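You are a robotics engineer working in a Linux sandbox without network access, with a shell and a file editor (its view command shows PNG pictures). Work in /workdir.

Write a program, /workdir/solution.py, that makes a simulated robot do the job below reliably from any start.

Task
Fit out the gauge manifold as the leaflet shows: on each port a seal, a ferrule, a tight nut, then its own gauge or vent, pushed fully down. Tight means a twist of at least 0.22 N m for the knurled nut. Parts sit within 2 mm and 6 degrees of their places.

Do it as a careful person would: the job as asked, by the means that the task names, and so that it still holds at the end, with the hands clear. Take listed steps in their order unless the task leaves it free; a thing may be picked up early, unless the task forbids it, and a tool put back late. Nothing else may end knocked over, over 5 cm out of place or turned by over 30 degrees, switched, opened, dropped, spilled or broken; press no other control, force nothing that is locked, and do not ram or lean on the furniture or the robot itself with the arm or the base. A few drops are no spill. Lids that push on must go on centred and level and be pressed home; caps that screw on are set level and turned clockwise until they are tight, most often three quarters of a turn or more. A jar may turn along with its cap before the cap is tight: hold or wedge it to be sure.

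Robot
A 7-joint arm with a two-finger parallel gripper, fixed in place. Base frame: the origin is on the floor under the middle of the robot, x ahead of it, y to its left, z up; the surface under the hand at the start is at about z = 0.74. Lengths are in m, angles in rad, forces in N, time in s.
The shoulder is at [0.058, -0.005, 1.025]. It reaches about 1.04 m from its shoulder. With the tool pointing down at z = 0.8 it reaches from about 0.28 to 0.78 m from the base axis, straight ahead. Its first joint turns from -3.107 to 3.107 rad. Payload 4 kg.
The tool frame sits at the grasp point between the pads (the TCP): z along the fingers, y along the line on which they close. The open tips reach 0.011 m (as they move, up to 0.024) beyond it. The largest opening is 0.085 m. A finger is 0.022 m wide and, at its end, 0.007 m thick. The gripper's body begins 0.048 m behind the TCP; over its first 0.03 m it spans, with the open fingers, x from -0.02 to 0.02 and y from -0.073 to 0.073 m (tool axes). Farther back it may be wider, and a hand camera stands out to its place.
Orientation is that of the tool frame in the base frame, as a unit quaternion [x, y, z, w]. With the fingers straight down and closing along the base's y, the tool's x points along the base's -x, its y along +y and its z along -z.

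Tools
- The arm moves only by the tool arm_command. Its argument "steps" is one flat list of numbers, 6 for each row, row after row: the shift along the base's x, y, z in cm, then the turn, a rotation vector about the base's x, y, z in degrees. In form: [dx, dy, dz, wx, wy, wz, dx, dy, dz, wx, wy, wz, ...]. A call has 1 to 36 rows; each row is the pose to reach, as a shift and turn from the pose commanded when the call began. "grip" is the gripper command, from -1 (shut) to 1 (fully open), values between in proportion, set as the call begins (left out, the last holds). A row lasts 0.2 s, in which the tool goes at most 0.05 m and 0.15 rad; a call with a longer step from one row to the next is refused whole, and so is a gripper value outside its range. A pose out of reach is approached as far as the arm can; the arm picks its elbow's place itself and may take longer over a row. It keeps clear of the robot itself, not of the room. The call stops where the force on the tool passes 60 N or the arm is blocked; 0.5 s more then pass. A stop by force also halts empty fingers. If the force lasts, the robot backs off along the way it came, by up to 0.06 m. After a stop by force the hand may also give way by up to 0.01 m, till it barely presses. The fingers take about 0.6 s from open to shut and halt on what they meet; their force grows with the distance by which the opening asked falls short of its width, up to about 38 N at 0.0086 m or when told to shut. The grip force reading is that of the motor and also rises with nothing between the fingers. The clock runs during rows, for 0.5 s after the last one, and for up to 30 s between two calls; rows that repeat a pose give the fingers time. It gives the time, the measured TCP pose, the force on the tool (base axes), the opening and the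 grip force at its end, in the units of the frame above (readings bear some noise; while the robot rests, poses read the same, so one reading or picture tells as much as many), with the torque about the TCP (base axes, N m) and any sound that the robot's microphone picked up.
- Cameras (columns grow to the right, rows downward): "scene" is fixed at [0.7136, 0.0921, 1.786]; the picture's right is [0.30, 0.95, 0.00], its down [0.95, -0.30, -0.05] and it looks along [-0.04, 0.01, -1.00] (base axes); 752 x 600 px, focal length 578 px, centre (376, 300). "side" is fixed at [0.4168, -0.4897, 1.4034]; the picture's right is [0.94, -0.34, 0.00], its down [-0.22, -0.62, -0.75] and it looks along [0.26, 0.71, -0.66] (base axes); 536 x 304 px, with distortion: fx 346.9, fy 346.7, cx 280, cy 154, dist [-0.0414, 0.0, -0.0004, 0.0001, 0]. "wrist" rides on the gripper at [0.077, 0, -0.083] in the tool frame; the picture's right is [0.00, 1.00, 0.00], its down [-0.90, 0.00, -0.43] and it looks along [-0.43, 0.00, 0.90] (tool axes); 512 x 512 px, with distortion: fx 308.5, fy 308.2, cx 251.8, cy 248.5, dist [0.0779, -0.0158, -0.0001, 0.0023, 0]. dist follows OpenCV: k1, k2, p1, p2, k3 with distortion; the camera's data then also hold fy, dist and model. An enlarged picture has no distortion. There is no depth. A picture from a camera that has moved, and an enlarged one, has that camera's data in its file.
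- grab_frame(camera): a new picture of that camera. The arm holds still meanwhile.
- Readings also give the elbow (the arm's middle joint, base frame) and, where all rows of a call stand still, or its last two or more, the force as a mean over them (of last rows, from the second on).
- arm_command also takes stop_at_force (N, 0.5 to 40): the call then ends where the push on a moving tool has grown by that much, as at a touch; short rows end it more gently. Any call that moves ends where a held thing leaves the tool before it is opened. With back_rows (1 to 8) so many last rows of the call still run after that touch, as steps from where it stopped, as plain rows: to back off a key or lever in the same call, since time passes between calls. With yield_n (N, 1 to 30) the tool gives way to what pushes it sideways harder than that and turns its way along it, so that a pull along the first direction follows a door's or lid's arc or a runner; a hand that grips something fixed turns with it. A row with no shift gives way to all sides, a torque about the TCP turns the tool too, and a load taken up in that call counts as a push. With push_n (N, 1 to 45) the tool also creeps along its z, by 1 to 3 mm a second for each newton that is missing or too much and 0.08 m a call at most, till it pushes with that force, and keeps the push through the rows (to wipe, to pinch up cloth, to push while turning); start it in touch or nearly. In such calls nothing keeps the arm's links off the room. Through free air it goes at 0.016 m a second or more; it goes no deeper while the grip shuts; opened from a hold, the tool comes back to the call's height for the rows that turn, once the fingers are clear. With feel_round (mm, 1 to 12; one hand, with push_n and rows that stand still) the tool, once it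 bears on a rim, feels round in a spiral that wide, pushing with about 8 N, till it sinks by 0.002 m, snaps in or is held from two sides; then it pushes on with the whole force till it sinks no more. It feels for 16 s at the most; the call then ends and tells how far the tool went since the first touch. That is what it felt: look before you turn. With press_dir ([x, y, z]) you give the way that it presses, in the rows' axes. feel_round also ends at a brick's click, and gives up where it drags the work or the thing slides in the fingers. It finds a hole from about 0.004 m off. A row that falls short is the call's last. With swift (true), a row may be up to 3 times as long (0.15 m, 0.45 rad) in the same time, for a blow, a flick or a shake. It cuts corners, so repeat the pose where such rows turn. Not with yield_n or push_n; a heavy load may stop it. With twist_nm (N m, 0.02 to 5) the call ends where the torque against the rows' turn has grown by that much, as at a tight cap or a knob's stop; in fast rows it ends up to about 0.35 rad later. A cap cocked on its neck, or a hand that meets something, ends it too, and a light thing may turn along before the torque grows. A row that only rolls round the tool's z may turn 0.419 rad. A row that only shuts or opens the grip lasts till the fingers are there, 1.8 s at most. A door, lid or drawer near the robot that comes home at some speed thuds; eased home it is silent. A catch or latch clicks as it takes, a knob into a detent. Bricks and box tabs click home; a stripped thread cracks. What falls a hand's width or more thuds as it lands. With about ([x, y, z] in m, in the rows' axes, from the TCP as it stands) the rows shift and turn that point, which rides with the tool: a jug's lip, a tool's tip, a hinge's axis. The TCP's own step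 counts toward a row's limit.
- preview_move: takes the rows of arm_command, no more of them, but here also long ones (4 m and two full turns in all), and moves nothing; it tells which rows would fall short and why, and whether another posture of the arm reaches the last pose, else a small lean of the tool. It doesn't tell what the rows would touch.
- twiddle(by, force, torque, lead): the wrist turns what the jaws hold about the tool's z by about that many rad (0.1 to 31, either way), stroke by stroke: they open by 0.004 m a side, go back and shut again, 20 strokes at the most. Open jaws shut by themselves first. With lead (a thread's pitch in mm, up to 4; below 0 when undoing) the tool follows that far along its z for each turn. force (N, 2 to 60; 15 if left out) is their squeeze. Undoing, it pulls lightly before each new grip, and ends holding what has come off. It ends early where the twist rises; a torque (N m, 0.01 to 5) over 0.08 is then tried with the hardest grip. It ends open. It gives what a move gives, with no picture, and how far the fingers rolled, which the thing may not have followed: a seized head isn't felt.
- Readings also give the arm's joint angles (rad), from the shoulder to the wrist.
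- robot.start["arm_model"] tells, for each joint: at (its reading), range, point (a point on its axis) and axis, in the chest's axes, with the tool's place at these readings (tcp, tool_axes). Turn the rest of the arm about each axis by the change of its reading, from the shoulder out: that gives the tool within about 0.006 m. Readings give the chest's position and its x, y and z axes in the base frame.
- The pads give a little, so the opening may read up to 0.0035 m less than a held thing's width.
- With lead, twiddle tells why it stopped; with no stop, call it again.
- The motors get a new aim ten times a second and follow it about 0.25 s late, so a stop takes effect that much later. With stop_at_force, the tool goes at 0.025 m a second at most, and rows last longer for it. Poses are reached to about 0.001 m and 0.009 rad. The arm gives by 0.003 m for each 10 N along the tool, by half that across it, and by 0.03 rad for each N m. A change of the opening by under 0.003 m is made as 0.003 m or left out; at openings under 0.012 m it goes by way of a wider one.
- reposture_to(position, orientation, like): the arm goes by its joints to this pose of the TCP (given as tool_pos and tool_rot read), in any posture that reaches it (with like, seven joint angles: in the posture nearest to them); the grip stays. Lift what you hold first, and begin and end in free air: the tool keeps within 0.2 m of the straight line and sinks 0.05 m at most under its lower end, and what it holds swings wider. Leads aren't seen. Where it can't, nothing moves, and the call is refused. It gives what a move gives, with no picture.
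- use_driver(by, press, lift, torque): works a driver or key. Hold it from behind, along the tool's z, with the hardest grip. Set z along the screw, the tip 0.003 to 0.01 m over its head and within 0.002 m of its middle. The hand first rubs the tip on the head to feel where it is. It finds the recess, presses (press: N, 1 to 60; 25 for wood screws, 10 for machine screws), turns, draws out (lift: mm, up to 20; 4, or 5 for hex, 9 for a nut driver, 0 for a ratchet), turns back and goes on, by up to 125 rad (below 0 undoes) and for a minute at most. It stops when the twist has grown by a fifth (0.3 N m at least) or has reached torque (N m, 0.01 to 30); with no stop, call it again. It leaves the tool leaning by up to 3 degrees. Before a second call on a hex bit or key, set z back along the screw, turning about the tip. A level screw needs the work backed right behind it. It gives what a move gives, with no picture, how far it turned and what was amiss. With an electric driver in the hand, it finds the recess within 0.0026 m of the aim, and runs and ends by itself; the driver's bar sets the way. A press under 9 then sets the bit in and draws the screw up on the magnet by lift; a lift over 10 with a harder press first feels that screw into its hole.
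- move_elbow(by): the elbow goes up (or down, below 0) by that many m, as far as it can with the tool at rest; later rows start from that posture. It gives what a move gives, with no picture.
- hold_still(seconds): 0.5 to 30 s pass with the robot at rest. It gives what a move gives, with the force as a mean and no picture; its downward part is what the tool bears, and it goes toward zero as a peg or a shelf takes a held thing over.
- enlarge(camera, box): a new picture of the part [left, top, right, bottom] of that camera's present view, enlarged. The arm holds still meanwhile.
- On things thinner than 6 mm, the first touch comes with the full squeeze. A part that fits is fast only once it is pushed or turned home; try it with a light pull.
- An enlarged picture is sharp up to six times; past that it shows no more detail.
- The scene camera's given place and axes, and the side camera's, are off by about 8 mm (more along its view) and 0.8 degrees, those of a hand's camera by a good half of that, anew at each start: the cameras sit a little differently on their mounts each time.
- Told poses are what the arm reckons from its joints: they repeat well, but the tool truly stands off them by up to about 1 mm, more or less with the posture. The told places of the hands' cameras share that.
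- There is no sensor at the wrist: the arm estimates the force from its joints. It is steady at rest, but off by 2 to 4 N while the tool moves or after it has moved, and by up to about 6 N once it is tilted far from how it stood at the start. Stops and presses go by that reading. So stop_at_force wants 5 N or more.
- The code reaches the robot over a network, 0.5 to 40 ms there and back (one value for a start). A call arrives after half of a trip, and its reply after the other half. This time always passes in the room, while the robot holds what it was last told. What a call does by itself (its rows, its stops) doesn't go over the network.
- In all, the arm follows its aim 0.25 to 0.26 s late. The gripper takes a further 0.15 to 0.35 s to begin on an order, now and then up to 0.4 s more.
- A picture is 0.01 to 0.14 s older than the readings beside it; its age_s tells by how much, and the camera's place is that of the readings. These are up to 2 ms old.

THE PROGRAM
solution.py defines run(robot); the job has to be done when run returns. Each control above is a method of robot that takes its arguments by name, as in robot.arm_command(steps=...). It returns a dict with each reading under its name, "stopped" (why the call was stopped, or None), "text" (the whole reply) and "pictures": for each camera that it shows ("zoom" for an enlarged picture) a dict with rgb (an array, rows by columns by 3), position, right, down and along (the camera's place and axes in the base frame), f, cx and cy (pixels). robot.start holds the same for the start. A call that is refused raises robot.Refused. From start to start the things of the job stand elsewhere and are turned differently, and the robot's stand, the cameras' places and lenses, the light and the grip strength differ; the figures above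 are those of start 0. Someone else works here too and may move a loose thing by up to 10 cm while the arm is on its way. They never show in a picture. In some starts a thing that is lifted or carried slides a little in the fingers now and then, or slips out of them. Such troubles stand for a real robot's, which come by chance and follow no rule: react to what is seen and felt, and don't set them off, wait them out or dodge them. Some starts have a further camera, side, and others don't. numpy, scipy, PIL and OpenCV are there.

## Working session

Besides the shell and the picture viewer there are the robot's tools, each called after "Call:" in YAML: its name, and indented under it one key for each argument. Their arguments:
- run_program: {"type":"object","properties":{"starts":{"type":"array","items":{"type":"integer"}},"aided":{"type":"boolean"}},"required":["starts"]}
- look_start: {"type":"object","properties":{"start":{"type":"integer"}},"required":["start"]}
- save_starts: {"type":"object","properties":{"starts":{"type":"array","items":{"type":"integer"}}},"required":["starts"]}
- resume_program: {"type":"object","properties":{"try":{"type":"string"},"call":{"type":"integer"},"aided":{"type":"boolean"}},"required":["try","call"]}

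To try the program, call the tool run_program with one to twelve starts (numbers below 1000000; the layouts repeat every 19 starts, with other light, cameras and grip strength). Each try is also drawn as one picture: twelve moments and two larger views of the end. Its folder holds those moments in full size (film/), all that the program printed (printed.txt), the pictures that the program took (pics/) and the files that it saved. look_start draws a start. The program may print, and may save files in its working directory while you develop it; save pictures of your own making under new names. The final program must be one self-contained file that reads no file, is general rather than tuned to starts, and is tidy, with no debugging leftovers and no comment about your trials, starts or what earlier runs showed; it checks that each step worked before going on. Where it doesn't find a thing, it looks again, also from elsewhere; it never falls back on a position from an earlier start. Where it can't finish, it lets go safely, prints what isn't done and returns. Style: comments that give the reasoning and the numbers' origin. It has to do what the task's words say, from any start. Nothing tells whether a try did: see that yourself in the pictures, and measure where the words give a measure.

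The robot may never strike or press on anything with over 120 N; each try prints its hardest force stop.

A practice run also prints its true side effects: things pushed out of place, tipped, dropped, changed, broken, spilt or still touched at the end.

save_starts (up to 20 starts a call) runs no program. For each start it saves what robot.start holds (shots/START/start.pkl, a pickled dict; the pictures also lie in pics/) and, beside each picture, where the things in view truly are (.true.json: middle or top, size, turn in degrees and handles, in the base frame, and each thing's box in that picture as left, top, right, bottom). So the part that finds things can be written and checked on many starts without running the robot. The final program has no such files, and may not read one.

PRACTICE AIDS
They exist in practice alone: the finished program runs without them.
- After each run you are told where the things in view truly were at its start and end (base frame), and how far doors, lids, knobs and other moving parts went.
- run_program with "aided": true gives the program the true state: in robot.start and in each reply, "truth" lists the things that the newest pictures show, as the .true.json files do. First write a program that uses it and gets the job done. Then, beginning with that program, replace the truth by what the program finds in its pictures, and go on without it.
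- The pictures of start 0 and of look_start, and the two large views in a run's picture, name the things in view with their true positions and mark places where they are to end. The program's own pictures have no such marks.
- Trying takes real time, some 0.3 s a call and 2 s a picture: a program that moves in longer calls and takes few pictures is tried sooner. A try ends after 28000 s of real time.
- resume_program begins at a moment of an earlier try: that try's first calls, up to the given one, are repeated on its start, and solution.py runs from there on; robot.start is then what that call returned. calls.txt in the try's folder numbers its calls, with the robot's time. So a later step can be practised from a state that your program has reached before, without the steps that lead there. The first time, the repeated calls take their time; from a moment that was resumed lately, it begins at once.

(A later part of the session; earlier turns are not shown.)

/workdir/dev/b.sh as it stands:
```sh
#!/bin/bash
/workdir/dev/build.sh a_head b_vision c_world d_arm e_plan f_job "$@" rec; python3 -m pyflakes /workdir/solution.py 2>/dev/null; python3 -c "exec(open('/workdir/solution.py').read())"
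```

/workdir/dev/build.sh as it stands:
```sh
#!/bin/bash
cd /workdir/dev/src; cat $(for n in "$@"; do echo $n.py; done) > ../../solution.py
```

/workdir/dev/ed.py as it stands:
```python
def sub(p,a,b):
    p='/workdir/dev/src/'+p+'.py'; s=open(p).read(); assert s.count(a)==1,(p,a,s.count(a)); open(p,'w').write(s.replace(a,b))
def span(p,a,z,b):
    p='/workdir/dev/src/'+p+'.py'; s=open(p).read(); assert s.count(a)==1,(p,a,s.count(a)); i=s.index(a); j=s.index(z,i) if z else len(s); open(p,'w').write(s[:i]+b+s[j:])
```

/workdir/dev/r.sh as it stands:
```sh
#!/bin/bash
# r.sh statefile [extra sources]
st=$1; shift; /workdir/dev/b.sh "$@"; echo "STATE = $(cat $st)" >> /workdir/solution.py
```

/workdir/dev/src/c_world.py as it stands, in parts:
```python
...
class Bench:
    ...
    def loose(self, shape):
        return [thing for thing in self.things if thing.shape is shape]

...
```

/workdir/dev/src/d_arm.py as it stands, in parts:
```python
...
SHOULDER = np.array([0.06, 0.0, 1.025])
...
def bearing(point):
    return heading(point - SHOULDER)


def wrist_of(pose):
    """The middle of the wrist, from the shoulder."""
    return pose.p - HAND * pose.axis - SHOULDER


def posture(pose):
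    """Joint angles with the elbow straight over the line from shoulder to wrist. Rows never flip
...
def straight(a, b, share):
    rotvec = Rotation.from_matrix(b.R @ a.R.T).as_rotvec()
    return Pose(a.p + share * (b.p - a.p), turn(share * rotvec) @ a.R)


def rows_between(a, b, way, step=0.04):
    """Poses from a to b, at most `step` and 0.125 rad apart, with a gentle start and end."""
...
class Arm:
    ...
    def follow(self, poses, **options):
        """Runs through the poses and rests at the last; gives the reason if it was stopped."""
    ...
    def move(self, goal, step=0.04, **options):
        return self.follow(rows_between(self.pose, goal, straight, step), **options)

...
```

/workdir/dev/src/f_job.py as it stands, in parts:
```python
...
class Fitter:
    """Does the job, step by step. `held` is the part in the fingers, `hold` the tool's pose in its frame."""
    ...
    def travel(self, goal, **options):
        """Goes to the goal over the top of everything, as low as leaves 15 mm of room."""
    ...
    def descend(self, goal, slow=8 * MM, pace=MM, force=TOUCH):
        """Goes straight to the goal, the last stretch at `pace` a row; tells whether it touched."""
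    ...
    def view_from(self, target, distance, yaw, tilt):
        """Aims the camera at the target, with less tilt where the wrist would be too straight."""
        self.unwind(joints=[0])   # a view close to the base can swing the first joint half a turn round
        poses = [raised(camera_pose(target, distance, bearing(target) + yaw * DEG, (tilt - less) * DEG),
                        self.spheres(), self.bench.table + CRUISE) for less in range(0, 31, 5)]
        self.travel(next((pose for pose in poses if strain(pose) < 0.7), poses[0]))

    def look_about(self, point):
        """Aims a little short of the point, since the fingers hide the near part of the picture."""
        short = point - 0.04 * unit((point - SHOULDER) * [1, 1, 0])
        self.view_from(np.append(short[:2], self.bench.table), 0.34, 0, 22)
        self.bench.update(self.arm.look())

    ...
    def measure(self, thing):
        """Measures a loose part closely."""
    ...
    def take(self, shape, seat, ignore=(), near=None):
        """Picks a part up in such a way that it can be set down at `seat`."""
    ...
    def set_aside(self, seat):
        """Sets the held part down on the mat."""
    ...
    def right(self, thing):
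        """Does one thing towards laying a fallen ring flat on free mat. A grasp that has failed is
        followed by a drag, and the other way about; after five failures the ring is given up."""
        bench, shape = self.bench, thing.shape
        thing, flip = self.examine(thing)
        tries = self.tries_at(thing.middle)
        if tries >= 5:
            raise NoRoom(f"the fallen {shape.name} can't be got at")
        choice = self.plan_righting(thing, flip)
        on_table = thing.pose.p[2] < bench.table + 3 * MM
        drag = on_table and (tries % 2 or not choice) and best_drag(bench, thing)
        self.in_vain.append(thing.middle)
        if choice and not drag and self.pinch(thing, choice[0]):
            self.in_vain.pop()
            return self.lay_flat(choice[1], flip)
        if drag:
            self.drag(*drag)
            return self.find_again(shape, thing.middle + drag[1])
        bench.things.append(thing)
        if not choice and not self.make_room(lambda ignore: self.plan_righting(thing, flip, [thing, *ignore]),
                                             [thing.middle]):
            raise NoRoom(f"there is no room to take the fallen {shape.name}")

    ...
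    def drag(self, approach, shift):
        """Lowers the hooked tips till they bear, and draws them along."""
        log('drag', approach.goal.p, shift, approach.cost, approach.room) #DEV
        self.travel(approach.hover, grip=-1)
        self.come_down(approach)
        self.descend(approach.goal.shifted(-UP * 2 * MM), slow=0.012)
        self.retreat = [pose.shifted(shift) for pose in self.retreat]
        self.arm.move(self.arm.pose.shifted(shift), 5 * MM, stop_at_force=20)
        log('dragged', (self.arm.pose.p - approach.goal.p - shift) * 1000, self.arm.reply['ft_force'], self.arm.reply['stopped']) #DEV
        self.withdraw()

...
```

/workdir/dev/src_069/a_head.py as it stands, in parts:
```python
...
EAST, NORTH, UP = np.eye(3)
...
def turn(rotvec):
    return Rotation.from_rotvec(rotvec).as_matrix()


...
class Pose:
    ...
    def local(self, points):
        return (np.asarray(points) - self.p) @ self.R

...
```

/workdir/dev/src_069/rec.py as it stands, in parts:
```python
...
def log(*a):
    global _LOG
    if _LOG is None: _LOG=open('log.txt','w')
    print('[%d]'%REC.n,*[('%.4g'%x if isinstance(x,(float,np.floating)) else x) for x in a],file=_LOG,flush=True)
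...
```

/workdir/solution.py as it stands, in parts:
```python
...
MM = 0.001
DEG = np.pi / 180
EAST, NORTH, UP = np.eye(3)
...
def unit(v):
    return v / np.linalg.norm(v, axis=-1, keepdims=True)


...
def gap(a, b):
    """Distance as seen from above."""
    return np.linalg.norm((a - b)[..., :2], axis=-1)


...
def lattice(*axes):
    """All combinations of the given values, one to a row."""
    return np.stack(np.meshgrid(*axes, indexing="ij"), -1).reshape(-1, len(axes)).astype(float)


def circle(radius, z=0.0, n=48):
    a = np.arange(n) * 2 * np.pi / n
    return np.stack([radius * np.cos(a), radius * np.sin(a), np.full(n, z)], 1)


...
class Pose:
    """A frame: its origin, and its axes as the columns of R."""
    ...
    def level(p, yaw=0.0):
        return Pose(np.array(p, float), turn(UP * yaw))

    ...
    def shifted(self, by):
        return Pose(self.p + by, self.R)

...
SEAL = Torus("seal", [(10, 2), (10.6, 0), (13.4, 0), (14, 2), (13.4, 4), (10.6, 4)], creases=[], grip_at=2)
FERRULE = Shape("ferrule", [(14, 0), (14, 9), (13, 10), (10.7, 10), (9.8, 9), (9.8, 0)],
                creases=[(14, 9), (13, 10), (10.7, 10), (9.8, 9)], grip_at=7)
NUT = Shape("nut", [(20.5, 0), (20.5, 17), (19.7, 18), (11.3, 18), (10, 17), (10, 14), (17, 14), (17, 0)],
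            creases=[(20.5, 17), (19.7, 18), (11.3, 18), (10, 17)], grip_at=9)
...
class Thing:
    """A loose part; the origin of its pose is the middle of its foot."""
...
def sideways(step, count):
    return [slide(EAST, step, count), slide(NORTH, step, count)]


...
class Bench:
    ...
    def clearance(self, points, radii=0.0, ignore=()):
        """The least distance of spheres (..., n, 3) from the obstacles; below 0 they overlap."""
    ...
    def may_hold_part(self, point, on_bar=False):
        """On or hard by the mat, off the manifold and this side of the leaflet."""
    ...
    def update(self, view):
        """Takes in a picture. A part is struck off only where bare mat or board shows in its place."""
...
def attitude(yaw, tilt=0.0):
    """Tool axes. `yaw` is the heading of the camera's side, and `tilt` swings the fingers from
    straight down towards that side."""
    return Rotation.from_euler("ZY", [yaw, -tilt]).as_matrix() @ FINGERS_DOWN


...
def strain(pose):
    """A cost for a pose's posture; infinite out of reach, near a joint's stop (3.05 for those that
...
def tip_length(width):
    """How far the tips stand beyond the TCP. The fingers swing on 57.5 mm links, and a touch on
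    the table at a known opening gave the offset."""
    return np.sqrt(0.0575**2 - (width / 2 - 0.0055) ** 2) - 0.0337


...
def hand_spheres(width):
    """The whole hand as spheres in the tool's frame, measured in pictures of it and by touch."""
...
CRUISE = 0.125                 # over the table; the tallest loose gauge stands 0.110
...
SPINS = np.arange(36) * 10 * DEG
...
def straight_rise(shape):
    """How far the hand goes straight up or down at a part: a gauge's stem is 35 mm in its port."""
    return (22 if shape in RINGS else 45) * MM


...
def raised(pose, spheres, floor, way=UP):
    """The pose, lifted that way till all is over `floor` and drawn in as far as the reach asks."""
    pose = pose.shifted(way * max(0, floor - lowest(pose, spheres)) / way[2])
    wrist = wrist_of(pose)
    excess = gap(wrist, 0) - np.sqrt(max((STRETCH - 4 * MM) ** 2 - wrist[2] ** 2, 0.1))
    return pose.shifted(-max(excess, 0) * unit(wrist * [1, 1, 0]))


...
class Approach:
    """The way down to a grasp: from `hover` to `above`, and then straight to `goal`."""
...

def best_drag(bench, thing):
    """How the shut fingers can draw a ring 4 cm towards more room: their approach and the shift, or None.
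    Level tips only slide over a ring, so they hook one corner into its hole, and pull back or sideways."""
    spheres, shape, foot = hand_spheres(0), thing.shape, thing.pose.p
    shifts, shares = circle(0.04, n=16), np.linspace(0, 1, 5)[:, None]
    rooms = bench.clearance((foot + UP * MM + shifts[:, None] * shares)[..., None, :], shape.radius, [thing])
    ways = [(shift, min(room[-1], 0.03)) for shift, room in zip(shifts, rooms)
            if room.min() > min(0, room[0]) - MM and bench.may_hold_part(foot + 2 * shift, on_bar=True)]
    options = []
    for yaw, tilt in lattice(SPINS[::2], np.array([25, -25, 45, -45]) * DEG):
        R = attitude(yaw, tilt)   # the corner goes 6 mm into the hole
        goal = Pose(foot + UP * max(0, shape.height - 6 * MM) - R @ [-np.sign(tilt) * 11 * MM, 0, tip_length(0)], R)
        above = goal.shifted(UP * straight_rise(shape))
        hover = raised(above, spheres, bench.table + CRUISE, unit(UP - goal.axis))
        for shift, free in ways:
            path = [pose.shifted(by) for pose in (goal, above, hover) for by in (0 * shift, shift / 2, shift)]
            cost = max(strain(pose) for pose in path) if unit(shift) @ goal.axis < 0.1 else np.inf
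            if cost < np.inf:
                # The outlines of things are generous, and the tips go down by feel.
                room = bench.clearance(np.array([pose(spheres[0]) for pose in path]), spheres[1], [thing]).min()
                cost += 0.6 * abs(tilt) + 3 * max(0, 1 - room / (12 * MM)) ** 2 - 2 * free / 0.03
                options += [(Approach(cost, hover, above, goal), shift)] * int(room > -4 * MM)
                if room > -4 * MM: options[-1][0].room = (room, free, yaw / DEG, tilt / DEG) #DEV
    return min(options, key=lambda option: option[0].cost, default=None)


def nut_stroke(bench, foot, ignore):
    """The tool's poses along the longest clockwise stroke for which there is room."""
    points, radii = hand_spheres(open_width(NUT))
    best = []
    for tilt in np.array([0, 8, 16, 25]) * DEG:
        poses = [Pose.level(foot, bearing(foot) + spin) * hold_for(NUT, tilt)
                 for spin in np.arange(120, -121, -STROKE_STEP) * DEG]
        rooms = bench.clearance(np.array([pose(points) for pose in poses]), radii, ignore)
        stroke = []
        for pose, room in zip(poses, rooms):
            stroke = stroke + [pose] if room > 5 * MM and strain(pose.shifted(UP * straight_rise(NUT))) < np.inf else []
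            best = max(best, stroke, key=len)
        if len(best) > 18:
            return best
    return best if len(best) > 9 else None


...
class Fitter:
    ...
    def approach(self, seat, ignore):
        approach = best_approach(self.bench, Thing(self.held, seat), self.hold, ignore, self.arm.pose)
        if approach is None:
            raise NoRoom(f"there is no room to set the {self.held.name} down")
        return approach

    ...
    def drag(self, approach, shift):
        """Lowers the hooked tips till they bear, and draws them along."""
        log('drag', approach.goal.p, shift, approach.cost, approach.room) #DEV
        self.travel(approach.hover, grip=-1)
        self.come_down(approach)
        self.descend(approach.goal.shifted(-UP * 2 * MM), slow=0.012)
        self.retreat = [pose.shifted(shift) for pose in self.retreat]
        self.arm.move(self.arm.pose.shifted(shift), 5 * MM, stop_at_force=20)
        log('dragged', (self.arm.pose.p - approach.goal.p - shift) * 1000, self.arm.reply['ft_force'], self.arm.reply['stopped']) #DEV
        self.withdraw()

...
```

```bash
cd /workdir && grep -vE "travel|things|righting" runs/070_start192/log.txt | cut -c1-210; grep righting runs/070_start192/log.txt | cut -c1-160 | awk '{print $1}' | uniq -c
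```

```text
[0] ===== seal 3
[4] strays seal [(array([0.6756, 0.0776, 0.7405]), -128, np.False_)]
[7] descend [ 0.2772 -0.4587  4.6449] [-0.9 -0.4  0.7] stopped in row 15: the force on the tool changed by as much as was asked; the commanded pose now lies on the row's line, as far along as the tool got
[8] pinch FAILED 0
[9] pinch 0.0361 0 [ 0.2 -0.3  0.2]
[12] strays seal [(array([0.6756, 0.0775, 0.7405]), -173, np.False_)]
[12] drag [0.6756 0.0775 0.7664] [-0.   -0.04  0.  ] 4.752 (np.float64(-0.0031121131032705307), np.float64(0.004586806952953338), np.float64(320.0), np.float64(-25.0))
[15] descend [1.9039 0.0794 4.1579] [ 4.5 -0.2  6.4] 
[16] dragged [1.0039 0.1794 1.1579] [-0.6, 0.4, -0.4] None
[23] strays seal [(array([0.6758, 0.0715, 0.7405]), -129, np.False_)]
[26] descend [0.0243 0.0023 5.1449] [-2.1 -1.   2. ] stopped in row 14: the force on the tool changed by as much as was asked; the commanded pose now lies on the row's line, as far along as the tool got
[27] pinch FAILED 0
[28] pinch 0.0361 0.1 [-0.6 -1.   2.5]
[31] strays seal [(array([0.6762, 0.0681, 0.7405]), -174, np.False_)]
[31] drag [0.6762 0.0681 0.7664] [-0.   -0.04  0.  ] 5.078 (np.float64(-0.0036278534680604935), np.float64(0.0051423185169696805), np.float64(300.0), np.float64(-25.0))
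[34] descend [0.745  0.3228 7.9579] [1.6 0.3 2.9] stopped in row 14: the force on the tool changed by as much as was asked; the commanded pose now lies on the row's line, as far along as the tool got
[35] dragged [ 0.145  -0.1772  5.4579] [-0.3, 0.7, 0.5] None
[38] plan seal [0.6741 0.0679 0.7425] tilt 0 higher 0 room 0.5681 25.57 cost 2.782
[40] plan seal [0.6759 0.0683 0.7425] tilt 0 higher 0 room 0.5681 25.57 cost 2.742
[42] measure seal [0.676  0.0681 0.7405] [ 0.0469 -0.125   0.    ] 1.803 
[43] descend [ 0.0063 -0.1358  1.5449] [ 1.6 -0.4  0.9] 
[44] grip 0.0019 0 [ 0.4 -0.2  4.3]
[44] TROUBLE the fingers missed the seal
[50] strays seal [(array([0.6767, 0.0703, 0.7405]), -83, np.False_)]
[53] descend [ 0.1849 -0.4356  4.8449] [-3.4 -0.3  6.6] 
[54] pinch FAILED 0
[55] pinch 0.0361 0.1 [0.  0.1 0.3]
[56] off [-0.7151 -0.0356 -3.4551]
[58] strays seal [(array([0.677 , 0.0693, 0.7405]), -173, np.False_)]
[58] TROUBLE the fallen seal can't be got at
[64] strays seal [(array([0.6766, 0.0694, 0.7405]), -129, np.False_)]
[64] TROUBLE the fallen seal can't be got at
     10 [4]
     10 [12]
      8 [23]
      8 [31]
      8 [50]
```

```bash
cd /workdir && cat > /tmp/e.py <<'E'
import sys; sys.path.insert(0,'/workdir/dev')
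from ed import *
span('e_plan','''def best_drag(bench, thing):''','''def nut_stroke(''','''def best_drag(bench, thing):
    """How the shut fingers can draw a ring towards more room: their approach and the shift, or None.
    Level tips only slide over a ring, so they hook one corner into its hole, and pull back or sideways."""
    spheres, shape, foot = hand_spheres(0), thing.shape, thing.pose.p
    shifts, shares = np.vstack([circle(0.025, n=12), circle(0.04, n=12)]), np.linspace(0, 1, 5)[:, None]
    rooms = bench.clearance((foot + UP * MM + shifts[:, None] * shares)[..., None, :], shape.radius, [thing])
    ways = [(shift, min(room[-1], 0.03)) for shift, room in zip(shifts, rooms)
            if room.min() > min(0, room[0]) - MM and bench.may_hold_part(foot + 2 * shift, on_bar=True)]
    options = []
    for yaw, tilt in lattice(SPINS[::2], np.array([12, -12, 25, -25, 45, -45]) * DEG):
        R = attitude(yaw, tilt)
        depth = min(shape.height, 7 * MM * abs(np.sin(2 * tilt)))   # the hole leaves the tips 14 mm of play
        goal = Pose(foot + UP * (shape.height - depth) - R @ [-np.sign(tilt) * 11 * MM, 0, tip_length(0)], R)
        above = goal.shifted(UP * straight_rise(shape))
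        hover = raised(above, spheres, bench.table + CRUISE, unit(UP - goal.axis))
        for shift, free in ways:
            path = [pose.shifted(by) for pose in (goal, above, hover) for by in (0 * shift, shift / 2, shift)]
            backwards = unit(shift) @ unit(goal.axis * [1, 1, 0]) < 0.2
            cost = max(strain(pose) for pose in path[:-2]) if backwards else np.inf
            if cost < np.inf:
                points = np.array([pose(spheres[0]) for pose in path])
                room = min(bench.clearance(points, spheres[1], [thing, bench.leaflet]).min(),
                           bench.clearance(points, spheres[1], [thing]).min() + 6 * MM)   # half the leaflet's margin
                cost += abs(abs(tilt) - 25 * DEG) + 3 * max(0, 1 - room / (12 * MM)) ** 2 - 100 * free
                options += [(Approach(cost, hover, above, goal), shift)] if room > 0.5 * MM else []
                if room > 0.5 * MM: options[-1][0].room = np.array([room * 1000, free * 1000, yaw / DEG, tilt / DEG]) #DEV
    return min(options, key=lambda option: option[0].cost, default=None)


''')
sub('f_job','''        self.retreat = [pose.shifted(shift) for pose in self.retreat]
''','''        above = approach.above.shifted(shift)
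        self.retreat = [above, raised(above, self.spheres(), self.bench.table + CRUISE)]
''')
E
python3 /tmp/e.py; dev/b.sh; cat > dev/t40.py <<'E'
import sys,time; import numpy as np
np.set_printoptions(precision=4,suppress=True,linewidth=200)
G={}; exec(open('/workdir/solution.py').read(),G); globals().update(G)
G['log']=lambda *a:None
class F: pass
def load(st):
    G['STATE']=eval(open(st).read()); f=F(); f.arm=F(); return G['restore'](f).bench
if __name__=='__main__':
  for st,shape,p in (('068_start192/state_0114',SEAL,[0.6756,0.0776]),('068_start197/state_0473',FERRULE,[0.784,0.2302]),('068_start194/state_1232',NUT,[0.745,-0.034])):
    b=load('runs/'+st+'.txt'); b.things=[t for t in b.things if gap(t.middle,np.array(p+[0]))>0.02]
    t=Thing(shape,Pose.level(p+[b.table]),askew=True); t0=time.time(); r=best_drag(b,t)
    print(st,r and (r[0].cost,r[0].room,r[1]),time.time()-t0)
E
python3 dev/t40.py
```

```text
068_start192/state_0114 (np.float64(2.451292115390891), array([ 0.66  ,  4.5694,  0.    , 12.    ]), array([-0.   , -0.025,  0.   ])) 1.2295019626617432
068_start197/state_0473 None 1.3307840824127197
068_start194/state_1232 None 2.134974479675293
```

```bash
cd /workdir && cat > dev/t41.py <<'E'
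exec(open('/workdir/dev/t40.py').read().split("if __name__")[0])
for st,shape,p in (('068_start192/state_0114',SEAL,[0.6756,0.0776]),('068_start197/state_0473',FERRULE,[0.784,0.2302]),('068_start194/state_1232',NUT,[0.745,-0.034])):
    b=load('runs/'+st+'.txt'); b.things=[t for t in b.things if gap(t.middle,np.array(p+[0]))>0.02]
    thing=Thing(shape,Pose.level(p+[b.table]),askew=True); foot=thing.pose.p; spheres=hand_spheres(0)
    print(st,'manifold',b.manifold.local(foot),b.manifold.yaw/DEG,'leaflet',b.leaflet.local(foot),b.leaflet.yaw/DEG)
    shifts, shares = np.vstack([circle(0.025, n=12)]), np.linspace(0, 1, 5)[:, None]
    rooms = b.clearance((foot + UP * MM + shifts[:, None] * shares)[..., None, :], shape.radius, [thing])
    for s,r in zip(shifts,rooms): print('  ',(s*1000).round(),(r*1000).round(),b.may_hold_part(foot+2*s,on_bar=True))
    out=[]
    for yaw, tilt in lattice(SPINS[::2], np.array([12, -12, 25, -25, 45, -45]) * DEG):
        R = attitude(yaw, tilt); depth = min(shape.height, 7 * MM * abs(np.sin(2 * tilt)))
        goal = Pose(foot + UP * (shape.height - depth) - R @ [-np.sign(tilt) * 11 * MM, 0, tip_length(0)], R)
        P=goal(spheres[0])[None]
        out.append((round(float(b.clearance(P,spheres[1],[b.leaflet])[0])*1000,1),round(float(b.clearance(P,spheres[1])[0])*1000,1),round(yaw/DEG),round(tilt/DEG),round(float(strain(goal)),2),round(float(np.linalg.norm(wrist_of(goal))),3)))
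    for o in sorted(out,key=lambda o:-o[1])[:9]: print('    ',o)
E
python3 dev/t41.py
```

```text
068_start192/state_0114 manifold [-0.1316 -0.0411  0.    ] 89.98448234089565 leaflet [ 0.1881 -0.1156  0.    ] -88.51551765910435
   [25.  0.  0.] [3. 3. 3. 3. 3.] True
   [22. 12.  0.] [  3.  -1.  -4.  -7. -10.] True
   [13. 22.  0.] [  3.  -3.  -8. -14. -19.] True
   [ 0. 25.  0.] [  3.  -4. -10. -16. -19.] True
   [-12.  22.   0.] [  3.  -3.  -8. -14. -19.] True
   [-22.  12.   0.] [  3.  -1.  -6. -12. -17.] True
   [-25.   0.   0.] [  3.  -2.  -8. -14. -20.] True
   [-22. -12.   0.] [  3.  -1.  -6. -12. -17.] True
   [-13. -22.   0.] [ 3.  1. -2. -5. -8.] True
   [ -0. -25.   0.] [3. 5. 5. 5. 5.] True
   [ 13. -22.   0.] [ 3.  8. 11. 14. 17.] True
   [ 22. -13.   0.] [ 3.  6.  9. 12. 15.] True
     (1.5, 1.5, 140, 45, inf, 0.794)
     (1.5, 1.5, 320, -45, inf, 0.794)
     (1.0, 1.0, 0, 12, 0.0, 0.564)
     (1.0, 1.0, 180, -12, inf, 0.564)
     (-1.4, -1.4, 120, 45, inf, 0.741)
     (-1.4, -1.4, 180, 25, inf, 0.751)
     (-1.4, -1.4, 300, -45, inf, 0.741)
     (-1.4, -1.5, 0, -25, inf, 0.751)
     (-2.3, -2.3, 160, -12, 0.44, 0.571)
068_start197/state_0473 manifold [-0.031  -0.1491  0.    ] 90.01177070371746 leaflet [-0.0331 -0.0159  0.    ] -100.48822929628255
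   [25.  0.  0.] [ -7. -13. -19. -25. -32.] False
   [22. 12.  0.] [ -7. -12. -17. -21. -26.] False
   [13. 22.  0.] [ -7.  -9. -11. -13. -15.] False
   [ 0. 25.  0.] [-7. -6. -5. -4. -3.] True
   [-12.  22.   0.] [-7. -3.  1.  5.  9.] True
   [-22.  12.   0.] [-7. -1.  5. 11. 17.] True
   [-25.   0.   0.] [-7. -1.  5. 11. 18.] True
   [-22. -12.   0.] [-7. -2.  2.  7. 12.] True
   [-13. -22.   0.] [-7. -5. -3. -1.  1.] True
   [ -0. -25.   0.] [ -7.  -8.  -9. -10. -12.] True
   [ 13. -22.   0.] [ -7. -11. -15. -19. -23.] False
   [ 22. -13.   0.] [ -7. -13. -19. -25. -31.] False
     (13.8, -5.7, 340, 45, 0.32, 0.597)
     (7.2, -5.8, 0, 45, 1.33, 0.548)
     (23.3, -5.9, 40, 45, 1.09, 0.557)
     (15.0, -6.0, 300, 45, inf, 0.746)
     (13.6, -6.7, 20, 45, inf, 0.533)
     (23.3, -6.7, 320, 45, 0.27, 0.667)
     (83.1, -6.9, 140, 12, inf, 0.794)
     (75.6, -6.9, 160, 12, inf, 0.809)
     (69.2, -6.9, 180, 12, inf, 0.817)
068_start194/state_1232 manifold [-0.1446 -0.1604  0.    ] 90.03592536214548 leaflet [ 0.1603 -0.0082  0.    ] -88.96407463785454
   [25.  0.  0.] [-21. -28. -34. -40. -42.] False
   [22. 12.  0.] [-21. -27. -32. -38. -42.] False
   [13. 22.  0.] [-21. -25. -28. -31. -34.] False
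   [ 0. 25.  0.] [-21. -21. -22. -22. -22.] True
   [-12.  22.   0.] [-21. -18. -15. -12.  -9.] True
   [-22.  12.   0.] [-21. -16. -11.  -5.   0.] True
   [-25.   0.   0.] [-21. -15.  -9.  -3.   4.] True
   [-22. -12.   0.] [-21. -16. -10.  -5.   1.] True
   [-13. -22.   0.] [-21. -18. -15. -12.  -8.] True
   [ -0. -25.   0.] [-21. -21. -21. -21. -21.] True
   [ 13. -22.   0.] [-21. -24. -27. -30. -33.] False
   [ 22. -13.   0.] [-21. -27. -32. -37. -42.] False
     (18.0, -6.5, 0, 45, inf, 0.459)
     (79.4, -7.3, 180, 12, inf, 0.747)
     (22.4, -7.7, 120, -45, 0.12, 0.595)
     (44.1, -7.7, 300, 45, 0.35, 0.595)
     (22.1, -7.8, 20, 45, 1.06, 0.485)
     (42.5, -7.8, 40, 45, 0.41, 0.542)
     (43.1, -7.8, 60, 45, 0.34, 0.617)
     (33.2, -7.8, 220, -45, 0.14, 0.542)
     (43.1, -7.8, 240, -45, 0.12, 0.617)
```

```bash
cd /workdir && cat > /tmp/e.py <<'E'
import sys; sys.path.insert(0,'/workdir/dev')
from ed import *
span('e_plan','''def best_drag(bench, thing):''','''def nut_stroke(''','''def best_drag(bench, thing):
    """How the shut fingers can draw a ring towards more room: their approach and the shift, or None.
    Level tips only slide over a ring, so they hook one corner into its hole, and pull back or sideways."""
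    spheres, shape, foot = hand_spheres(0), thing.shape, thing.pose.p
    shifts, shares = np.vstack([circle(0.025, n=12), circle(0.04, n=12)]), np.linspace(0, 1, 5)[:, None]
    rooms = bench.clearance((foot + UP * MM + shifts[:, None] * shares)[..., None, :], shape.radius, [thing])
    ways = [(shift, min(room[-1], 0.03)) for shift, room in zip(shifts, rooms)
            if room.min() > min(0, room[0]) - MM and bench.may_hold_part(foot + 2 * shift, on_bar=True)]
    options = []
    for yaw, tilt, offset in lattice(SPINS[::2], np.array([12, -12, 25, -25, 45, -45]) * DEG, [0, -3 * MM, 3 * MM]):
        R = attitude(yaw, tilt)
        ahead = unit(R[:, 2] * [1, 1, 0])
        depth = min(shape.height, 7 * MM * abs(np.sin(2 * tilt)))   # the hole leaves the tips 14 mm of play
        corner = foot + UP * (shape.height - depth) + ahead * offset
        goal = Pose(corner - R @ [-np.sign(tilt) * 11 * MM, 0, tip_length(0)], R)
        above = goal.shifted(UP * straight_rise(shape))
        hover = raised(above, spheres, bench.table + CRUISE, unit(UP - goal.axis))
        for shift, free in ways if strain(hover) < np.inf else ():
            path = [pose.shifted(by) for pose in (goal, above) for by in (0 * shift, shift / 2, shift)]
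            cost = max(strain(pose) for pose in path) if unit(shift) @ ahead < 0.2 else np.inf
            if cost < np.inf:
                path += [raised(pose, spheres, bench.table + height) for pose in path[3::2] for height in (0.07, 0.1)]
                points = np.array([pose(spheres[0]) for pose in [*path, straight(above, hover, 0.5), hover]])
                room = min(bench.clearance(points, spheres[1], [thing, bench.leaflet]).min(),
                           bench.clearance(points, spheres[1], [thing]).min() + 8 * MM)   # the leaflet has 9 to spare
                cost += abs(abs(tilt) - 25 * DEG) + 3 * max(0, 1 - room / (12 * MM)) ** 2 + 100 * (abs(offset) - free)
                options += [(Approach(cost, hover, above, goal), shift)] if room > 0.5 * MM else []
                if room > 0.5 * MM: options[-1][0].room = np.array([room * 1000, free * 1000, yaw / DEG, tilt / DEG, offset * 1000]) #DEV
    return min(options, key=lambda option: option[0].cost, default=None)


''')
E
python3 /tmp/e.py; dev/b.sh; python3 dev/t40.py; dev/r.sh runs/068_start192/state_0114.txt x22
```

```text
068_start192/state_0114 (np.float64(1.5352720746533395), array([ 3.6197,  4.5694,  0.    , 12.    ,  3.    ]), array([-0.   , -0.025,  0.   ])) 4.094727039337158
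068_start197/state_0473 (np.float64(0.029111056098343635), array([ 0.7675, 30.    , 60.    , 25.    , -3.    ]), array([-0.0346,  0.02  ,  0.    ])) 4.43382453918457
068_start194/state_1232 (np.float64(0.9633934098564433), array([  2.0991,  18.6857, 220.    , -45.    ,  -3.    ]), array([-0.04,  0.  ,  0.  ])) 7.28751802444458
```

Call:
resume_program:
  try: "068_start192"
  call: 114
  aided: true

```text
start 192: the program ran to its end; ended at 466 s after 97 calls; force stops 0; side effects: none; picture: runs/071_start192/film.png
truly, at the start (base frame, m): rubber seal middle [0.702, -0.128, 0.757], turned -98.0 degrees; brass ferrule middle [0.422, 0.264, 0.745], turned 147.0 degrees; thermal gauge middle [0.691, 0.646, 0.794], turned 3.0 degrees; rubber seal middle [0.711, -0.069, 0.757], turned -98.0 degrees; brass ferrule middle [0.572, -0.065, 0.745], turned 161.0 degrees; thermocouple gauge middle [0.518, 0.265, 0.793], turned 33.0 degrees; rubber seal middle [0.643, -0.12, 0.757], turned -98.0 degrees; brass ferrule middle [0.468, 0.203, 0.745], turned 25.0 degrees; cold cathode gauge middle [0.809, 0.632, 0.795], turned 105.0 degrees; rubber seal middle [0.651, -0.06, 0.757], turned -98.0 degrees; brass ferrule middle [0.553, 0.412, 0.745], turned 172.0 degrees; vent fitting middle [0.542, 0.216, 0.754], turned 111.0 degrees; knurled nut middle [0.58, 0.026, 0.749], turned 101.0 degrees; knurled nut middle [0.726, 0.014, 0.749], turned 23.0 degrees; knurled nut middle [0.495, 0.12, 0.749], turned 173.0 degrees; knurled nut middle [0.542, -0.195, 0.749], turned 93.0 degrees
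truly, at the end (base frame, m): rubber seal middle [0.635, 0.17, 0.811], turned -92.0 degrees; brass ferrule middle [0.422, 0.264, 0.745], turned 147.0 degrees; thermal gauge middle [0.691, 0.646, 0.794], turned 3.0 degrees; rubber seal middle [0.674, 0.075, 0.742], turned -58.0 degrees; brass ferrule middle [0.572, -0.065, 0.745], turned 161.0 degrees; thermocouple gauge middle [0.518, 0.265, 0.793], turned 33.0 degrees; rubber seal middle [0.635, 0.25, 0.811], turned 115.0 degrees; brass ferrule middle [0.468, 0.203, 0.745], turned 25.0 degrees; cold cathode gauge middle [0.809, 0.632, 0.795], turned 105.0 degrees; rubber seal middle [0.635, 0.09, 0.811], turned -91.0 degrees; brass ferrule middle [0.553, 0.412, 0.745], turned 172.0 degrees; vent fitting middle [0.542, 0.216, 0.754], turned 111.0 degrees; knurled nut middle [0.58, 0.026, 0.749], turned 101.0 degrees; knurled nut middle [0.726, 0.014, 0.749], turned 23.0 degrees; knurled nut middle [0.495, 0.12, 0.749], turned 173.0 degrees; knurled nut middle [0.542, -0.195, 0.749], turned 93.0 degrees
Not done on port 1 from the end cap: ferrule, nut, tightening, vent fitting
Not done on port 2 from the end cap: ferrule, nut, tightening, cold cathode gauge
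Not done on port 3 from the end cap: ferrule, nut, tightening, thermocouple gauge
Not done on port 4 from the end cap: seal, ferrule, nut, tightening, thermal gauge
calls 96 wall 335
```

```bash
cd /workdir && grep -vE "travel|things|righting" runs/071_start192/log.txt | cut -c1-150
```

```text
[0] ===== seal 3
[4] strays seal [(array([0.6754, 0.0774, 0.7405]), -83, np.False_)]
[7] descend [ 0.0302 -0.3871  4.7449] [-0.5  0.8  1.3] stopped in row 15: the force on the tool changed by as much as was asked; the commanded pose no
[8] pinch FAILED 0
[9] pinch 0.0361 0.2 [ 0.1 -0.6 -1.1]
[12] strays seal [(array([0.6756, 0.0777, 0.7405]), -173, np.False_)]
[12] drag [0.6845 0.0777 0.7669] [-0.    -0.025  0.   ] 1.539 [ 3.6104  4.5696  0.     12.      3.    ]
[15] descend [0.7337 0.0365 1.776 ] [-1.2  0.5  2.2] 
[16] dragged [ 0.6337  0.0365 -1.124 ] [-0.8, 0.1, 1.7] None
[21] strays seal [(array([0.6709, 0.0706, 0.7405]), -85, np.False_)]
[24] descend [-0.3496 -0.5461 -0.3551] [-0.3 -1.9  1.4] 
[25] pinch FAILED 0
[26] pinch 0.0361 0 [-1.6 -2.   1.1]
[29] strays seal [(array([0.671 , 0.0748, 0.7405]), -89, np.False_)]
[32] descend [-0.2738 -0.5716 -0.2551] [ 0.6 -1.4  0.2] 
[33] pinch FAILED 0
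[34] pinch 0.0361 0.1 [-0.2 -1.9  1. ]
[37] strays seal [(array([0.6741, 0.0746, 0.7405]), -83, np.False_)]
[40] descend [0.179  0.3454 5.0449] [-0.1 -0.7  2.1] stopped in row 14: the force on the tool changed by as much as was asked; the commanded pose now 
[41] pinch FAILED 0
[42] pinch 0.0361 0 [-0.4 -0.2 -0.7]
[45] strays seal [(array([0.6741, 0.0745, 0.7405]), -128, np.False_)]
[45] TROUBLE the fallen seal can't be got at
[49] seal 0 0
[49] inspect seal None
[65] search [] []
[69] strays seal [(array([0.6739, 0.0744, 0.7405]), -128, np.False_)]
[69] TROUBLE the fallen seal can't be got at
[73] seal 0 0
[73] inspect seal None
[89] search [] []
[93] strays seal [(array([0.6736, 0.0748, 0.7405]), -173, np.False_)]
[93] TROUBLE the fallen seal can't be got at
```

```bash
cd /workdir && cat > dev/src/x21.py <<'E'
def _fit_out(f):
    arm, bench = f.arm, f.bench
    if f.__dict__.get('tested'): return
    f.tested = True
    def find(near):
        f.look_about(near); t = min(bench.loose(SEAL), key=lambda t: gap(t.middle, near))
        f.view_from(t.middle, 0.19, 0, 20); f.measure(t); return t.middle
    seat = Pose.level(bench.spots[np.argmax(np.minimum(bench.clearance((bench.spots + UP * 0.002)[:, None]), 0.1) + 0.3 * gap(bench.spots, SHOULDER))] + UP * MM)
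    f.take(SEAL, seat); f.set_aside(seat)
    at = find(seat.p); sign = 1
    for tilt, roll, off, side in ((12, 0, 0, 1), (12, 0, 0, 1), (12, 0, -3, 1), (12, 0, 0, 1), (12, 20, 0, 1), (12, 20, 0, 1), (8, 20, 0, 1), (8, 20, 0, 1), (12, 20, 3, 1), (12, 20, 3, 1), (0, 20, 0, 1), (0, 20, 0, 1), (12, 12, 3, 1), (12, 12, 3, 1)):
        yaw = bearing(at); R = attitude(yaw, tilt * DEG) @ turn(EAST * roll * DEG * sign)
        way = R[:, 1] * [1, 1, 0]; way = 0.025 * unit(way) * (sign if not roll else -np.sign(way @ R[:, 2] - 0 + 1e-9 if not tilt else (R[:, 2] - attitude(yaw, tilt * DEG)[:, 2]) @ way))
        corners = np.array([[x, y, tip_length(0)] for x in (-11 * MM, 11 * MM) for y in (-7 * MM, 7 * MM)])
        z = (corners @ R.T)[:, 2]; corner = corners[z < z.min() + 0.1 * MM].mean(0)
        goal = Pose(np.append(at[:2], bench.table) + turn(UP * yaw)[:, 0] * off * MM - R @ corner, R)
        if strain(goal) == np.inf: log('DRAG strained', posture(goal)); continue
        f.travel(goal.shifted(UP * 0.03), grip=-1)
        f.descend(goal.shifted(-UP * 2 * MM), slow=0.012)
        z = arm.pose(corner)[2] - bench.table
        st = arm.move(arm.aim.shifted(way), 0.005, stop_at_force=20); F = arm.reply['ft_force']
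        arm.move(arm.pose.shifted(UP * 0.03))
        new = find(at + way)
        log('DRAG', 'tilt', tilt, 'roll', roll * sign, 'off', off, 'z', z * 1000, 'way', (way * 1000).round(), 'moved', ((new - at) * 1000).round(), F, st)
        at = new; sign = -sign
Fitter.fit_out = _fit_out
E
dev/b.sh x21
```

```text
(no output)
```

Call:
run_program:
  starts: [190,192]

```text
start 190: the program ran to its end; ended at 293 s after 165 calls; force stops 2, the hardest at 60 N; side effects: none; picture: runs/072_start190/film.png
truly, at the start (base frame, m): rubber seal middle [0.741, -0.128, 0.757], turned -98.0 degrees; brass ferrule middle [0.728, 0.135, 0.745], turned 113.0 degrees; thermal gauge middle [0.585, 0.206, 0.794], turned 79.0 degrees; rubber seal middle [0.749, -0.069, 0.757], turned -98.0 degrees; brass ferrule middle [0.511, 0.061, 0.745], turned -15.0 degrees; thermocouple gauge middle [0.634, 0.291, 0.793], turned 178.0 degrees; rubber seal middle [0.682, -0.12, 0.757], turned -98.0 degrees; brass ferrule middle [0.571, 0.437, 0.745], turned 134.0 degrees; cold cathode gauge middle [0.795, 0.562, 0.795], turned -150.0 degrees; rubber seal middle [0.69, -0.061, 0.757], turned -98.0 degrees; brass ferrule middle [0.554, 0.274, 0.745], turned 85.0 degrees; vent fitting middle [0.812, 0.394, 0.786], turned 4.0 degrees; knurled nut middle [0.581, 0.083, 0.749], turned 25.0 degrees; knurled nut middle [0.777, 0.028, 0.749], turned -146.0 degrees; knurled nut middle [0.786, 0.149, 0.749], turned -101.0 degrees; knurled nut middle [0.575, -0.137, 0.749], turned -13.0 degrees
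truly, at the end (base frame, m): rubber seal middle [0.741, -0.128, 0.757], turned -98.0 degrees; brass ferrule middle [0.728, 0.135, 0.745], turned 113.0 degrees; thermal gauge middle [0.585, 0.206, 0.794], turned 79.0 degrees; rubber seal middle [0.484, 0.405, 0.742], turned -45.0 degrees; brass ferrule middle [0.511, 0.061, 0.745], turned -15.0 degrees; thermocouple gauge middle [0.634, 0.291, 0.793], turned 178.0 degrees; rubber seal middle [0.682, -0.12, 0.757], turned -98.0 degrees; brass ferrule middle [0.571, 0.437, 0.745], turned 134.0 degrees; cold cathode gauge middle [0.795, 0.562, 0.795], turned -150.0 degrees; rubber seal middle [0.69, -0.061, 0.757], turned -98.0 degrees; brass ferrule middle [0.554, 0.274, 0.745], turned 85.0 degrees; vent fitting middle [0.812, 0.394, 0.786], turned 4.0 degrees; knurled nut middle [0.581, 0.083, 0.749], turned 25.0 degrees; knurled nut middle [0.777, 0.028, 0.749], turned -146.0 degrees; knurled nut middle [0.786, 0.149, 0.749], turned -101.0 degrees; knurled nut middle [0.575, -0.137, 0.749], turned -13.0 degrees
Not done on port 1 from the end cap: seal, ferrule, nut, tightening, vent fitting
Not done on port 2 from the end cap: seal, ferrule, nut, tightening, cold cathode gauge
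Not done on port 3 from the end cap: seal, ferrule, nut, tightening, thermocouple gauge
Not done on port 4 from the end cap: seal, ferrule, nut, tightening, thermal gauge
calls 165 wall 311

start 192: the program ran to its end; ended at 298 s after 166 calls; force stops 0; side effects: none; picture: runs/072_start192/film.png
truly, at the start (base frame, m): rubber seal middle [0.702, -0.128, 0.757], turned -98.0 degrees; brass ferrule middle [0.422, 0.264, 0.745], turned 147.0 degrees; thermal gauge middle [0.691, 0.646, 0.794], turned 3.0 degrees; rubber seal middle [0.711, -0.069, 0.757], turned -98.0 degrees; brass ferrule middle [0.572, -0.065, 0.745], turned 161.0 degrees; thermocouple gauge middle [0.518, 0.265, 0.793], turned 33.0 degrees; rubber seal middle [0.643, -0.12, 0.757], turned -98.0 degrees; brass ferrule middle [0.468, 0.203, 0.745], turned 25.0 degrees; cold cathode gauge middle [0.809, 0.632, 0.795], turned 105.0 degrees; rubber seal middle [0.651, -0.06, 0.757], turned -98.0 degrees; brass ferrule middle [0.553, 0.412, 0.745], turned 172.0 degrees; vent fitting middle [0.542, 0.216, 0.754], turned 111.0 degrees; knurled nut middle [0.58, 0.026, 0.749], turned 101.0 degrees; knurled nut middle [0.726, 0.014, 0.749], turned 23.0 degrees; knurled nut middle [0.495, 0.12, 0.749], turned 173.0 degrees; knurled nut middle [0.542, -0.195, 0.749], turned 93.0 degrees
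truly, at the end (base frame, m): rubber seal middle [0.702, -0.128, 0.757], turned -98.0 degrees; brass ferrule middle [0.422, 0.264, 0.745], turned 147.0 degrees; thermal gauge middle [0.691, 0.646, 0.794], turned 3.0 degrees; rubber seal middle [0.711, -0.069, 0.757], turned -98.0 degrees; brass ferrule middle [0.572, -0.065, 0.745], turned 161.0 degrees; thermocouple gauge middle [0.518, 0.265, 0.793], turned 33.0 degrees; rubber seal middle [0.643, -0.12, 0.757], turned -98.0 degrees; brass ferrule middle [0.468, 0.203, 0.745], turned 25.0 degrees; cold cathode gauge middle [0.809, 0.632, 0.795], turned 105.0 degrees; rubber seal middle [0.461, 0.493, 0.742], turned -23.0 degrees; brass ferrule middle [0.553, 0.412, 0.745], turned 172.0 degrees; vent fitting middle [0.542, 0.216, 0.754], turned 111.0 degrees; knurled nut middle [0.58, 0.026, 0.749], turned 101.0 degrees; knurled nut middle [0.726, 0.014, 0.749], turned 23.0 degrees; knurled nut middle [0.495, 0.12, 0.749], turned 173.0 degrees; knurled nut middle [0.542, -0.195, 0.749], turned 93.0 degrees
Not done on port 1 from the end cap: seal, ferrule, nut, tightening, vent fitting
Not done on port 2 from the end cap: seal, ferrule, nut, tightening, cold cathode gauge
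Not done on port 3 from the end cap: seal, ferrule, nut, tightening, thermocouple gauge
Not done on port 4 from the end cap: seal, ferrule, nut, tightening, thermal gauge
calls 166 wall 308
```

```bash
cd /workdir && grep -hE "DRAG|STOP" runs/072_start*/log.txt | cut -c1-150
```

```text
[60] DRAG tilt 12 roll 0 off 0 z -0.0704 way [ 16. -19.   0.] moved [36. 37.  0.] [-0.6, 2.4, 4.3] None
[68] DRAG tilt 12 roll 0 off 0 z 0.008206 way [-16.  19.  -0.] moved [-12.  13.   0.] [3.9, -3.2, 5.8] None
[76] DRAG tilt 12 roll 0 off -3 z 0.2211 way [ 17. -18.   0.] moved [ -2. -10.   0.] [-1.0, 4.5, 8.4] None
[84] DRAG tilt 12 roll 0 off 0 z 0.4258 way [-17.  19.  -0.] moved [-10.   9.   0.] [-1.4, 0.1, 4.8] None
[92] DRAG tilt 12 roll 20 off 0 z -1.232 way [ 18. -17.  -0.] moved [ 10. -13.   0.] [-1.1, 3.1, 4.4] None
[96] STOP [ -0.4   1.2 -30.3] 2 [ 0.97  0.94  0.01  1.41  0.57  0.76 -0.69] [ 0.97  0.94  0.    1.42  0.58  0.76 -0.7 ] [0.5, 0.5, 2.4] stopped in row
[100] DRAG tilt 12 roll -20 off 0 z -0.9367 way [-15.  20.  -0.] moved [-14.  14.   0.] [-1.0, 0.9, 7.3] None
[108] DRAG tilt 8 roll 20 off 0 z -0.6526 way [ 18. -17.  -0.] moved [  7. -14.   0.] [-1.2, 1.7, 6.8] None
[116] DRAG tilt 8 roll -20 off 0 z -0.4685 way [-16.  19.  -0.] moved [-4.  6.  0.] [0.7, -0.3, 1.1] stopped in row 6: the force on the tool passed it
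[124] DRAG tilt 12 roll 20 off 3 z -0.7446 way [ 18. -17.  -0.] moved [  7. -10.   0.] [-3.7, 2.5, 6.2] None
[132] DRAG tilt 12 roll -20 off 3 z -0.4303 way [-15.  20.  -0.] moved [-10.  11.   0.] [-0.5, 0.0, 7.4] None
[140] DRAG tilt 0 roll 20 off 0 z 1.924 way [ 17. -18.  -0.] moved [ 2. -3.  0.] [-0.4, 2.3, 0.5] None
[148] DRAG tilt 0 roll -20 off 0 z 1.029 way [-17.  18.  -0.] moved [-1.  1.  0.] [2.0, -0.9, 4.4] None
[156] DRAG tilt 12 roll 12 off 3 z -0.01233 way [ 18. -18.  -0.] moved [ 2. -8.  0.] [-1.6, 4.7, 9.4] None
[164] DRAG tilt 12 roll -12 off 3 z -0.4001 way [-16.  19.  -0.] moved [-13.  11.   0.] [1.1, 0.8, 10.0] None
[61] DRAG tilt 12 roll 0 off 0 z 0.8372 way [ 19. -16.   0.] moved [ 6. -6.  0.] [-1.8, 0.3, 3.5] None
[69] DRAG tilt 12 roll 0 off 0 z 0.02738 way [-19.  16.   0.] moved [-15.  10.   0.] [4.0, -2.9, 5.3] None
[77] DRAG tilt 12 roll 0 off -3 z -0.1888 way [ 20. -16.   0.] moved [ 14. -17.   0.] [-4.2, 0.9, 6.5] None
[85] DRAG tilt 12 roll 0 off 0 z -0.08365 way [-19.  16.  -0.] moved [-12.   7.   0.] [0.3, -2.7, 6.0] None
[93] DRAG tilt 12 roll 20 off 0 z -1.018 way [ 21. -14.  -0.] moved [ 10. -12.   0.] [-3.3, 3.9, 6.4] None
[101] DRAG tilt 12 roll -20 off 0 z -1.226 way [-18.  18.  -0.] moved [-15.   9.   0.] [-0.1, -0.2, 3.2] None
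[109] DRAG tilt 8 roll 20 off 0 z -0.4558 way [ 20. -15.  -0.] moved [ 9. -9.  0.] [-2.8, 2.3, 5.2] None
[117] DRAG tilt 8 roll -20 off 0 z -0.4719 way [-18.  17.  -0.] moved [-14.   9.   0.] [-0.5, -0.4, 6.5] None
[125] DRAG tilt 12 roll 20 off 3 z -0.5127 way [ 21. -14.  -0.] moved [ 8. -7.  0.] [-3.4, 2.3, 5.7] None
[133] DRAG tilt 12 roll -20 off 3 z -0.9146 way [-18.  17.  -0.] moved [-12.   8.   0.] [0.3, -0.8, 5.0] None
[141] DRAG tilt 0 roll 20 off 0 z 1.124 way [ 20. -15.  -0.] moved [-1.  1.  0.] [-1.4, -1.0, 5.4] stopped in row 5: the force on the tool changed by 
[149] DRAG tilt 0 roll -20 off 0 z 1.621 way [-20.  15.  -0.] moved [-4.  3.  0.] [-0.3, -0.6, 1.0] None
[157] DRAG tilt 12 roll 12 off 3 z -0.1031 way [ 20. -14.  -0.] moved [ 16. -13.   0.] [2.1, 0.0, 6.3] None
[165] DRAG tilt 12 roll -12 off 3 z -0.162 way [-19.  17.  -0.] moved [-4.  1.  0.] [-0.2, -0.7, 3.8] None
```

```bash
cd /workdir && cat > /tmp/e.py <<'E'
import sys; sys.path.insert(0,'/workdir/dev')
from ed import *
sub('e_plan','''    for yaw, tilt, offset in lattice(SPINS[::2], np.array([12, -12, 25, -25, 45, -45]) * DEG, [0, -3 * MM, 3 * MM]):''','''    for yaw, tilt, back in lattice(SPINS[::2], np.array([12, -12, 25, -25, 45, -45]) * DEG, [0, 3 * MM]):''')
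sub('e_plan','''+ ahead * offset''','''- ahead * back''')
sub('e_plan','''                cost += abs(abs(tilt) - 25 * DEG) + 3 * max(0, 1 - room / (12 * MM)) ** 2 + 100 * (abs(offset) - free)
''','''                cost += 3 * max(0, 1 - room / (12 * MM)) ** 2 + 3 * (depth < 3 * MM) - 100 * free - 20 * gap(shift, 0)
''')
sub('e_plan','''offset * 1000]''','''back * 1000]''')
sub('f_job','''after five failures''','''after eight failures''')
sub('f_job','''tries >= 5''','''tries >= 8''')
sub('f_job','''        """Lowers the hooked tips till they bear, and draws them along."""''','''        """Lowers the hooked tips till they bear, and draws them along; eased off, or a seal would shoot out."""''')
sub('f_job','''        self.arm.move(self.arm.pose.shifted(shift), 5 * MM, stop_at_force=20)
''','''        start = self.arm.pose.shifted(UP * 0.5 * MM)
        self.arm.follow([start, *rows_between(start, start.shifted(shift), straight, 5 * MM)], stop_at_force=20)
''')
E
python3 /tmp/e.py; dev/b.sh; python3 dev/t40.py; dev/r.sh runs/068_start192/state_0114.txt x22
```

```text
068_start192/state_0114 (np.float64(4.724399312631628), array([ 0.66  ,  4.5694,  0.    , 12.    ,  0.    ]), array([-0.   , -0.025,  0.   ])) 2.82077956199646
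068_start197/state_0473 (np.float64(-1.0708889439016562), array([ 0.7675, 30.    , 60.    , 25.    ,  3.    ]), array([-0.0346,  0.02  ,  0.    ])) 3.118809700012207
068_start194/state_1232 (np.float64(-0.48567244054242276), array([  2.0991,  18.6857, 220.    , -45.    ,   3.    ]), array([-0.04,  0.  ,  0.  ])) 4.962312459945679
```

Call:
resume_program:
  try: "068_start192"
  call: 114
  aided: true

```text
start 192: the program ran to its end; ended at 486 s after 78 calls; force stops 1, the hardest at 60 N; side effects: none; picture: runs/073_start192/film.png
truly, at the start (base frame, m): rubber seal middle [0.702, -0.128, 0.757], turned -98.0 degrees; brass ferrule middle [0.422, 0.264, 0.745], turned 147.0 degrees; thermal gauge middle [0.691, 0.646, 0.794], turned 3.0 degrees; rubber seal middle [0.711, -0.069, 0.757], turned -98.0 degrees; brass ferrule middle [0.572, -0.065, 0.745], turned 161.0 degrees; thermocouple gauge middle [0.518, 0.265, 0.793], turned 33.0 degrees; rubber seal middle [0.643, -0.12, 0.757], turned -98.0 degrees; brass ferrule middle [0.468, 0.203, 0.745], turned 25.0 degrees; cold cathode gauge middle [0.809, 0.632, 0.795], turned 105.0 degrees; rubber seal middle [0.651, -0.06, 0.757], turned -98.0 degrees; brass ferrule middle [0.553, 0.412, 0.745], turned 172.0 degrees; vent fitting middle [0.542, 0.216, 0.754], turned 111.0 degrees; knurled nut middle [0.58, 0.026, 0.749], turned 101.0 degrees; knurled nut middle [0.726, 0.014, 0.749], turned 23.0 degrees; knurled nut middle [0.495, 0.12, 0.749], turned 173.0 degrees; knurled nut middle [0.542, -0.195, 0.749], turned 93.0 degrees
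truly, at the end (base frame, m): rubber seal middle [0.635, 0.17, 0.811], turned -92.0 degrees; brass ferrule middle [0.422, 0.264, 0.745], turned 147.0 degrees; thermal gauge middle [0.691, 0.646, 0.794], turned 3.0 degrees; rubber seal middle [0.674, 0.072, 0.742], turned -57.0 degrees; brass ferrule middle [0.572, -0.065, 0.745], turned 161.0 degrees; thermocouple gauge middle [0.518, 0.265, 0.793], turned 33.0 degrees; rubber seal middle [0.635, 0.25, 0.811], turned 115.0 degrees; brass ferrule middle [0.468, 0.203, 0.745], turned 25.0 degrees; cold cathode gauge middle [0.809, 0.632, 0.795], turned 105.0 degrees; rubber seal middle [0.635, 0.09, 0.811], turned -91.0 degrees; brass ferrule middle [0.553, 0.412, 0.745], turned 172.0 degrees; vent fitting middle [0.542, 0.216, 0.754], turned 111.0 degrees; knurled nut middle [0.58, 0.026, 0.749], turned 101.0 degrees; knurled nut middle [0.726, 0.014, 0.749], turned 23.0 degrees; knurled nut middle [0.495, 0.12, 0.749], turned 173.0 degrees; knurled nut middle [0.542, -0.195, 0.749], turned 93.0 degrees
Not done on port 1 from the end cap: ferrule, nut, tightening, vent fitting
Not done on port 2 from the end cap: ferrule, nut, tightening, cold cathode gauge
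Not done on port 3 from the end cap: ferrule, nut, tightening, thermocouple gauge
Not done on port 4 from the end cap: seal, ferrule, nut, tightening, thermal gauge
calls 77 wall 381
```

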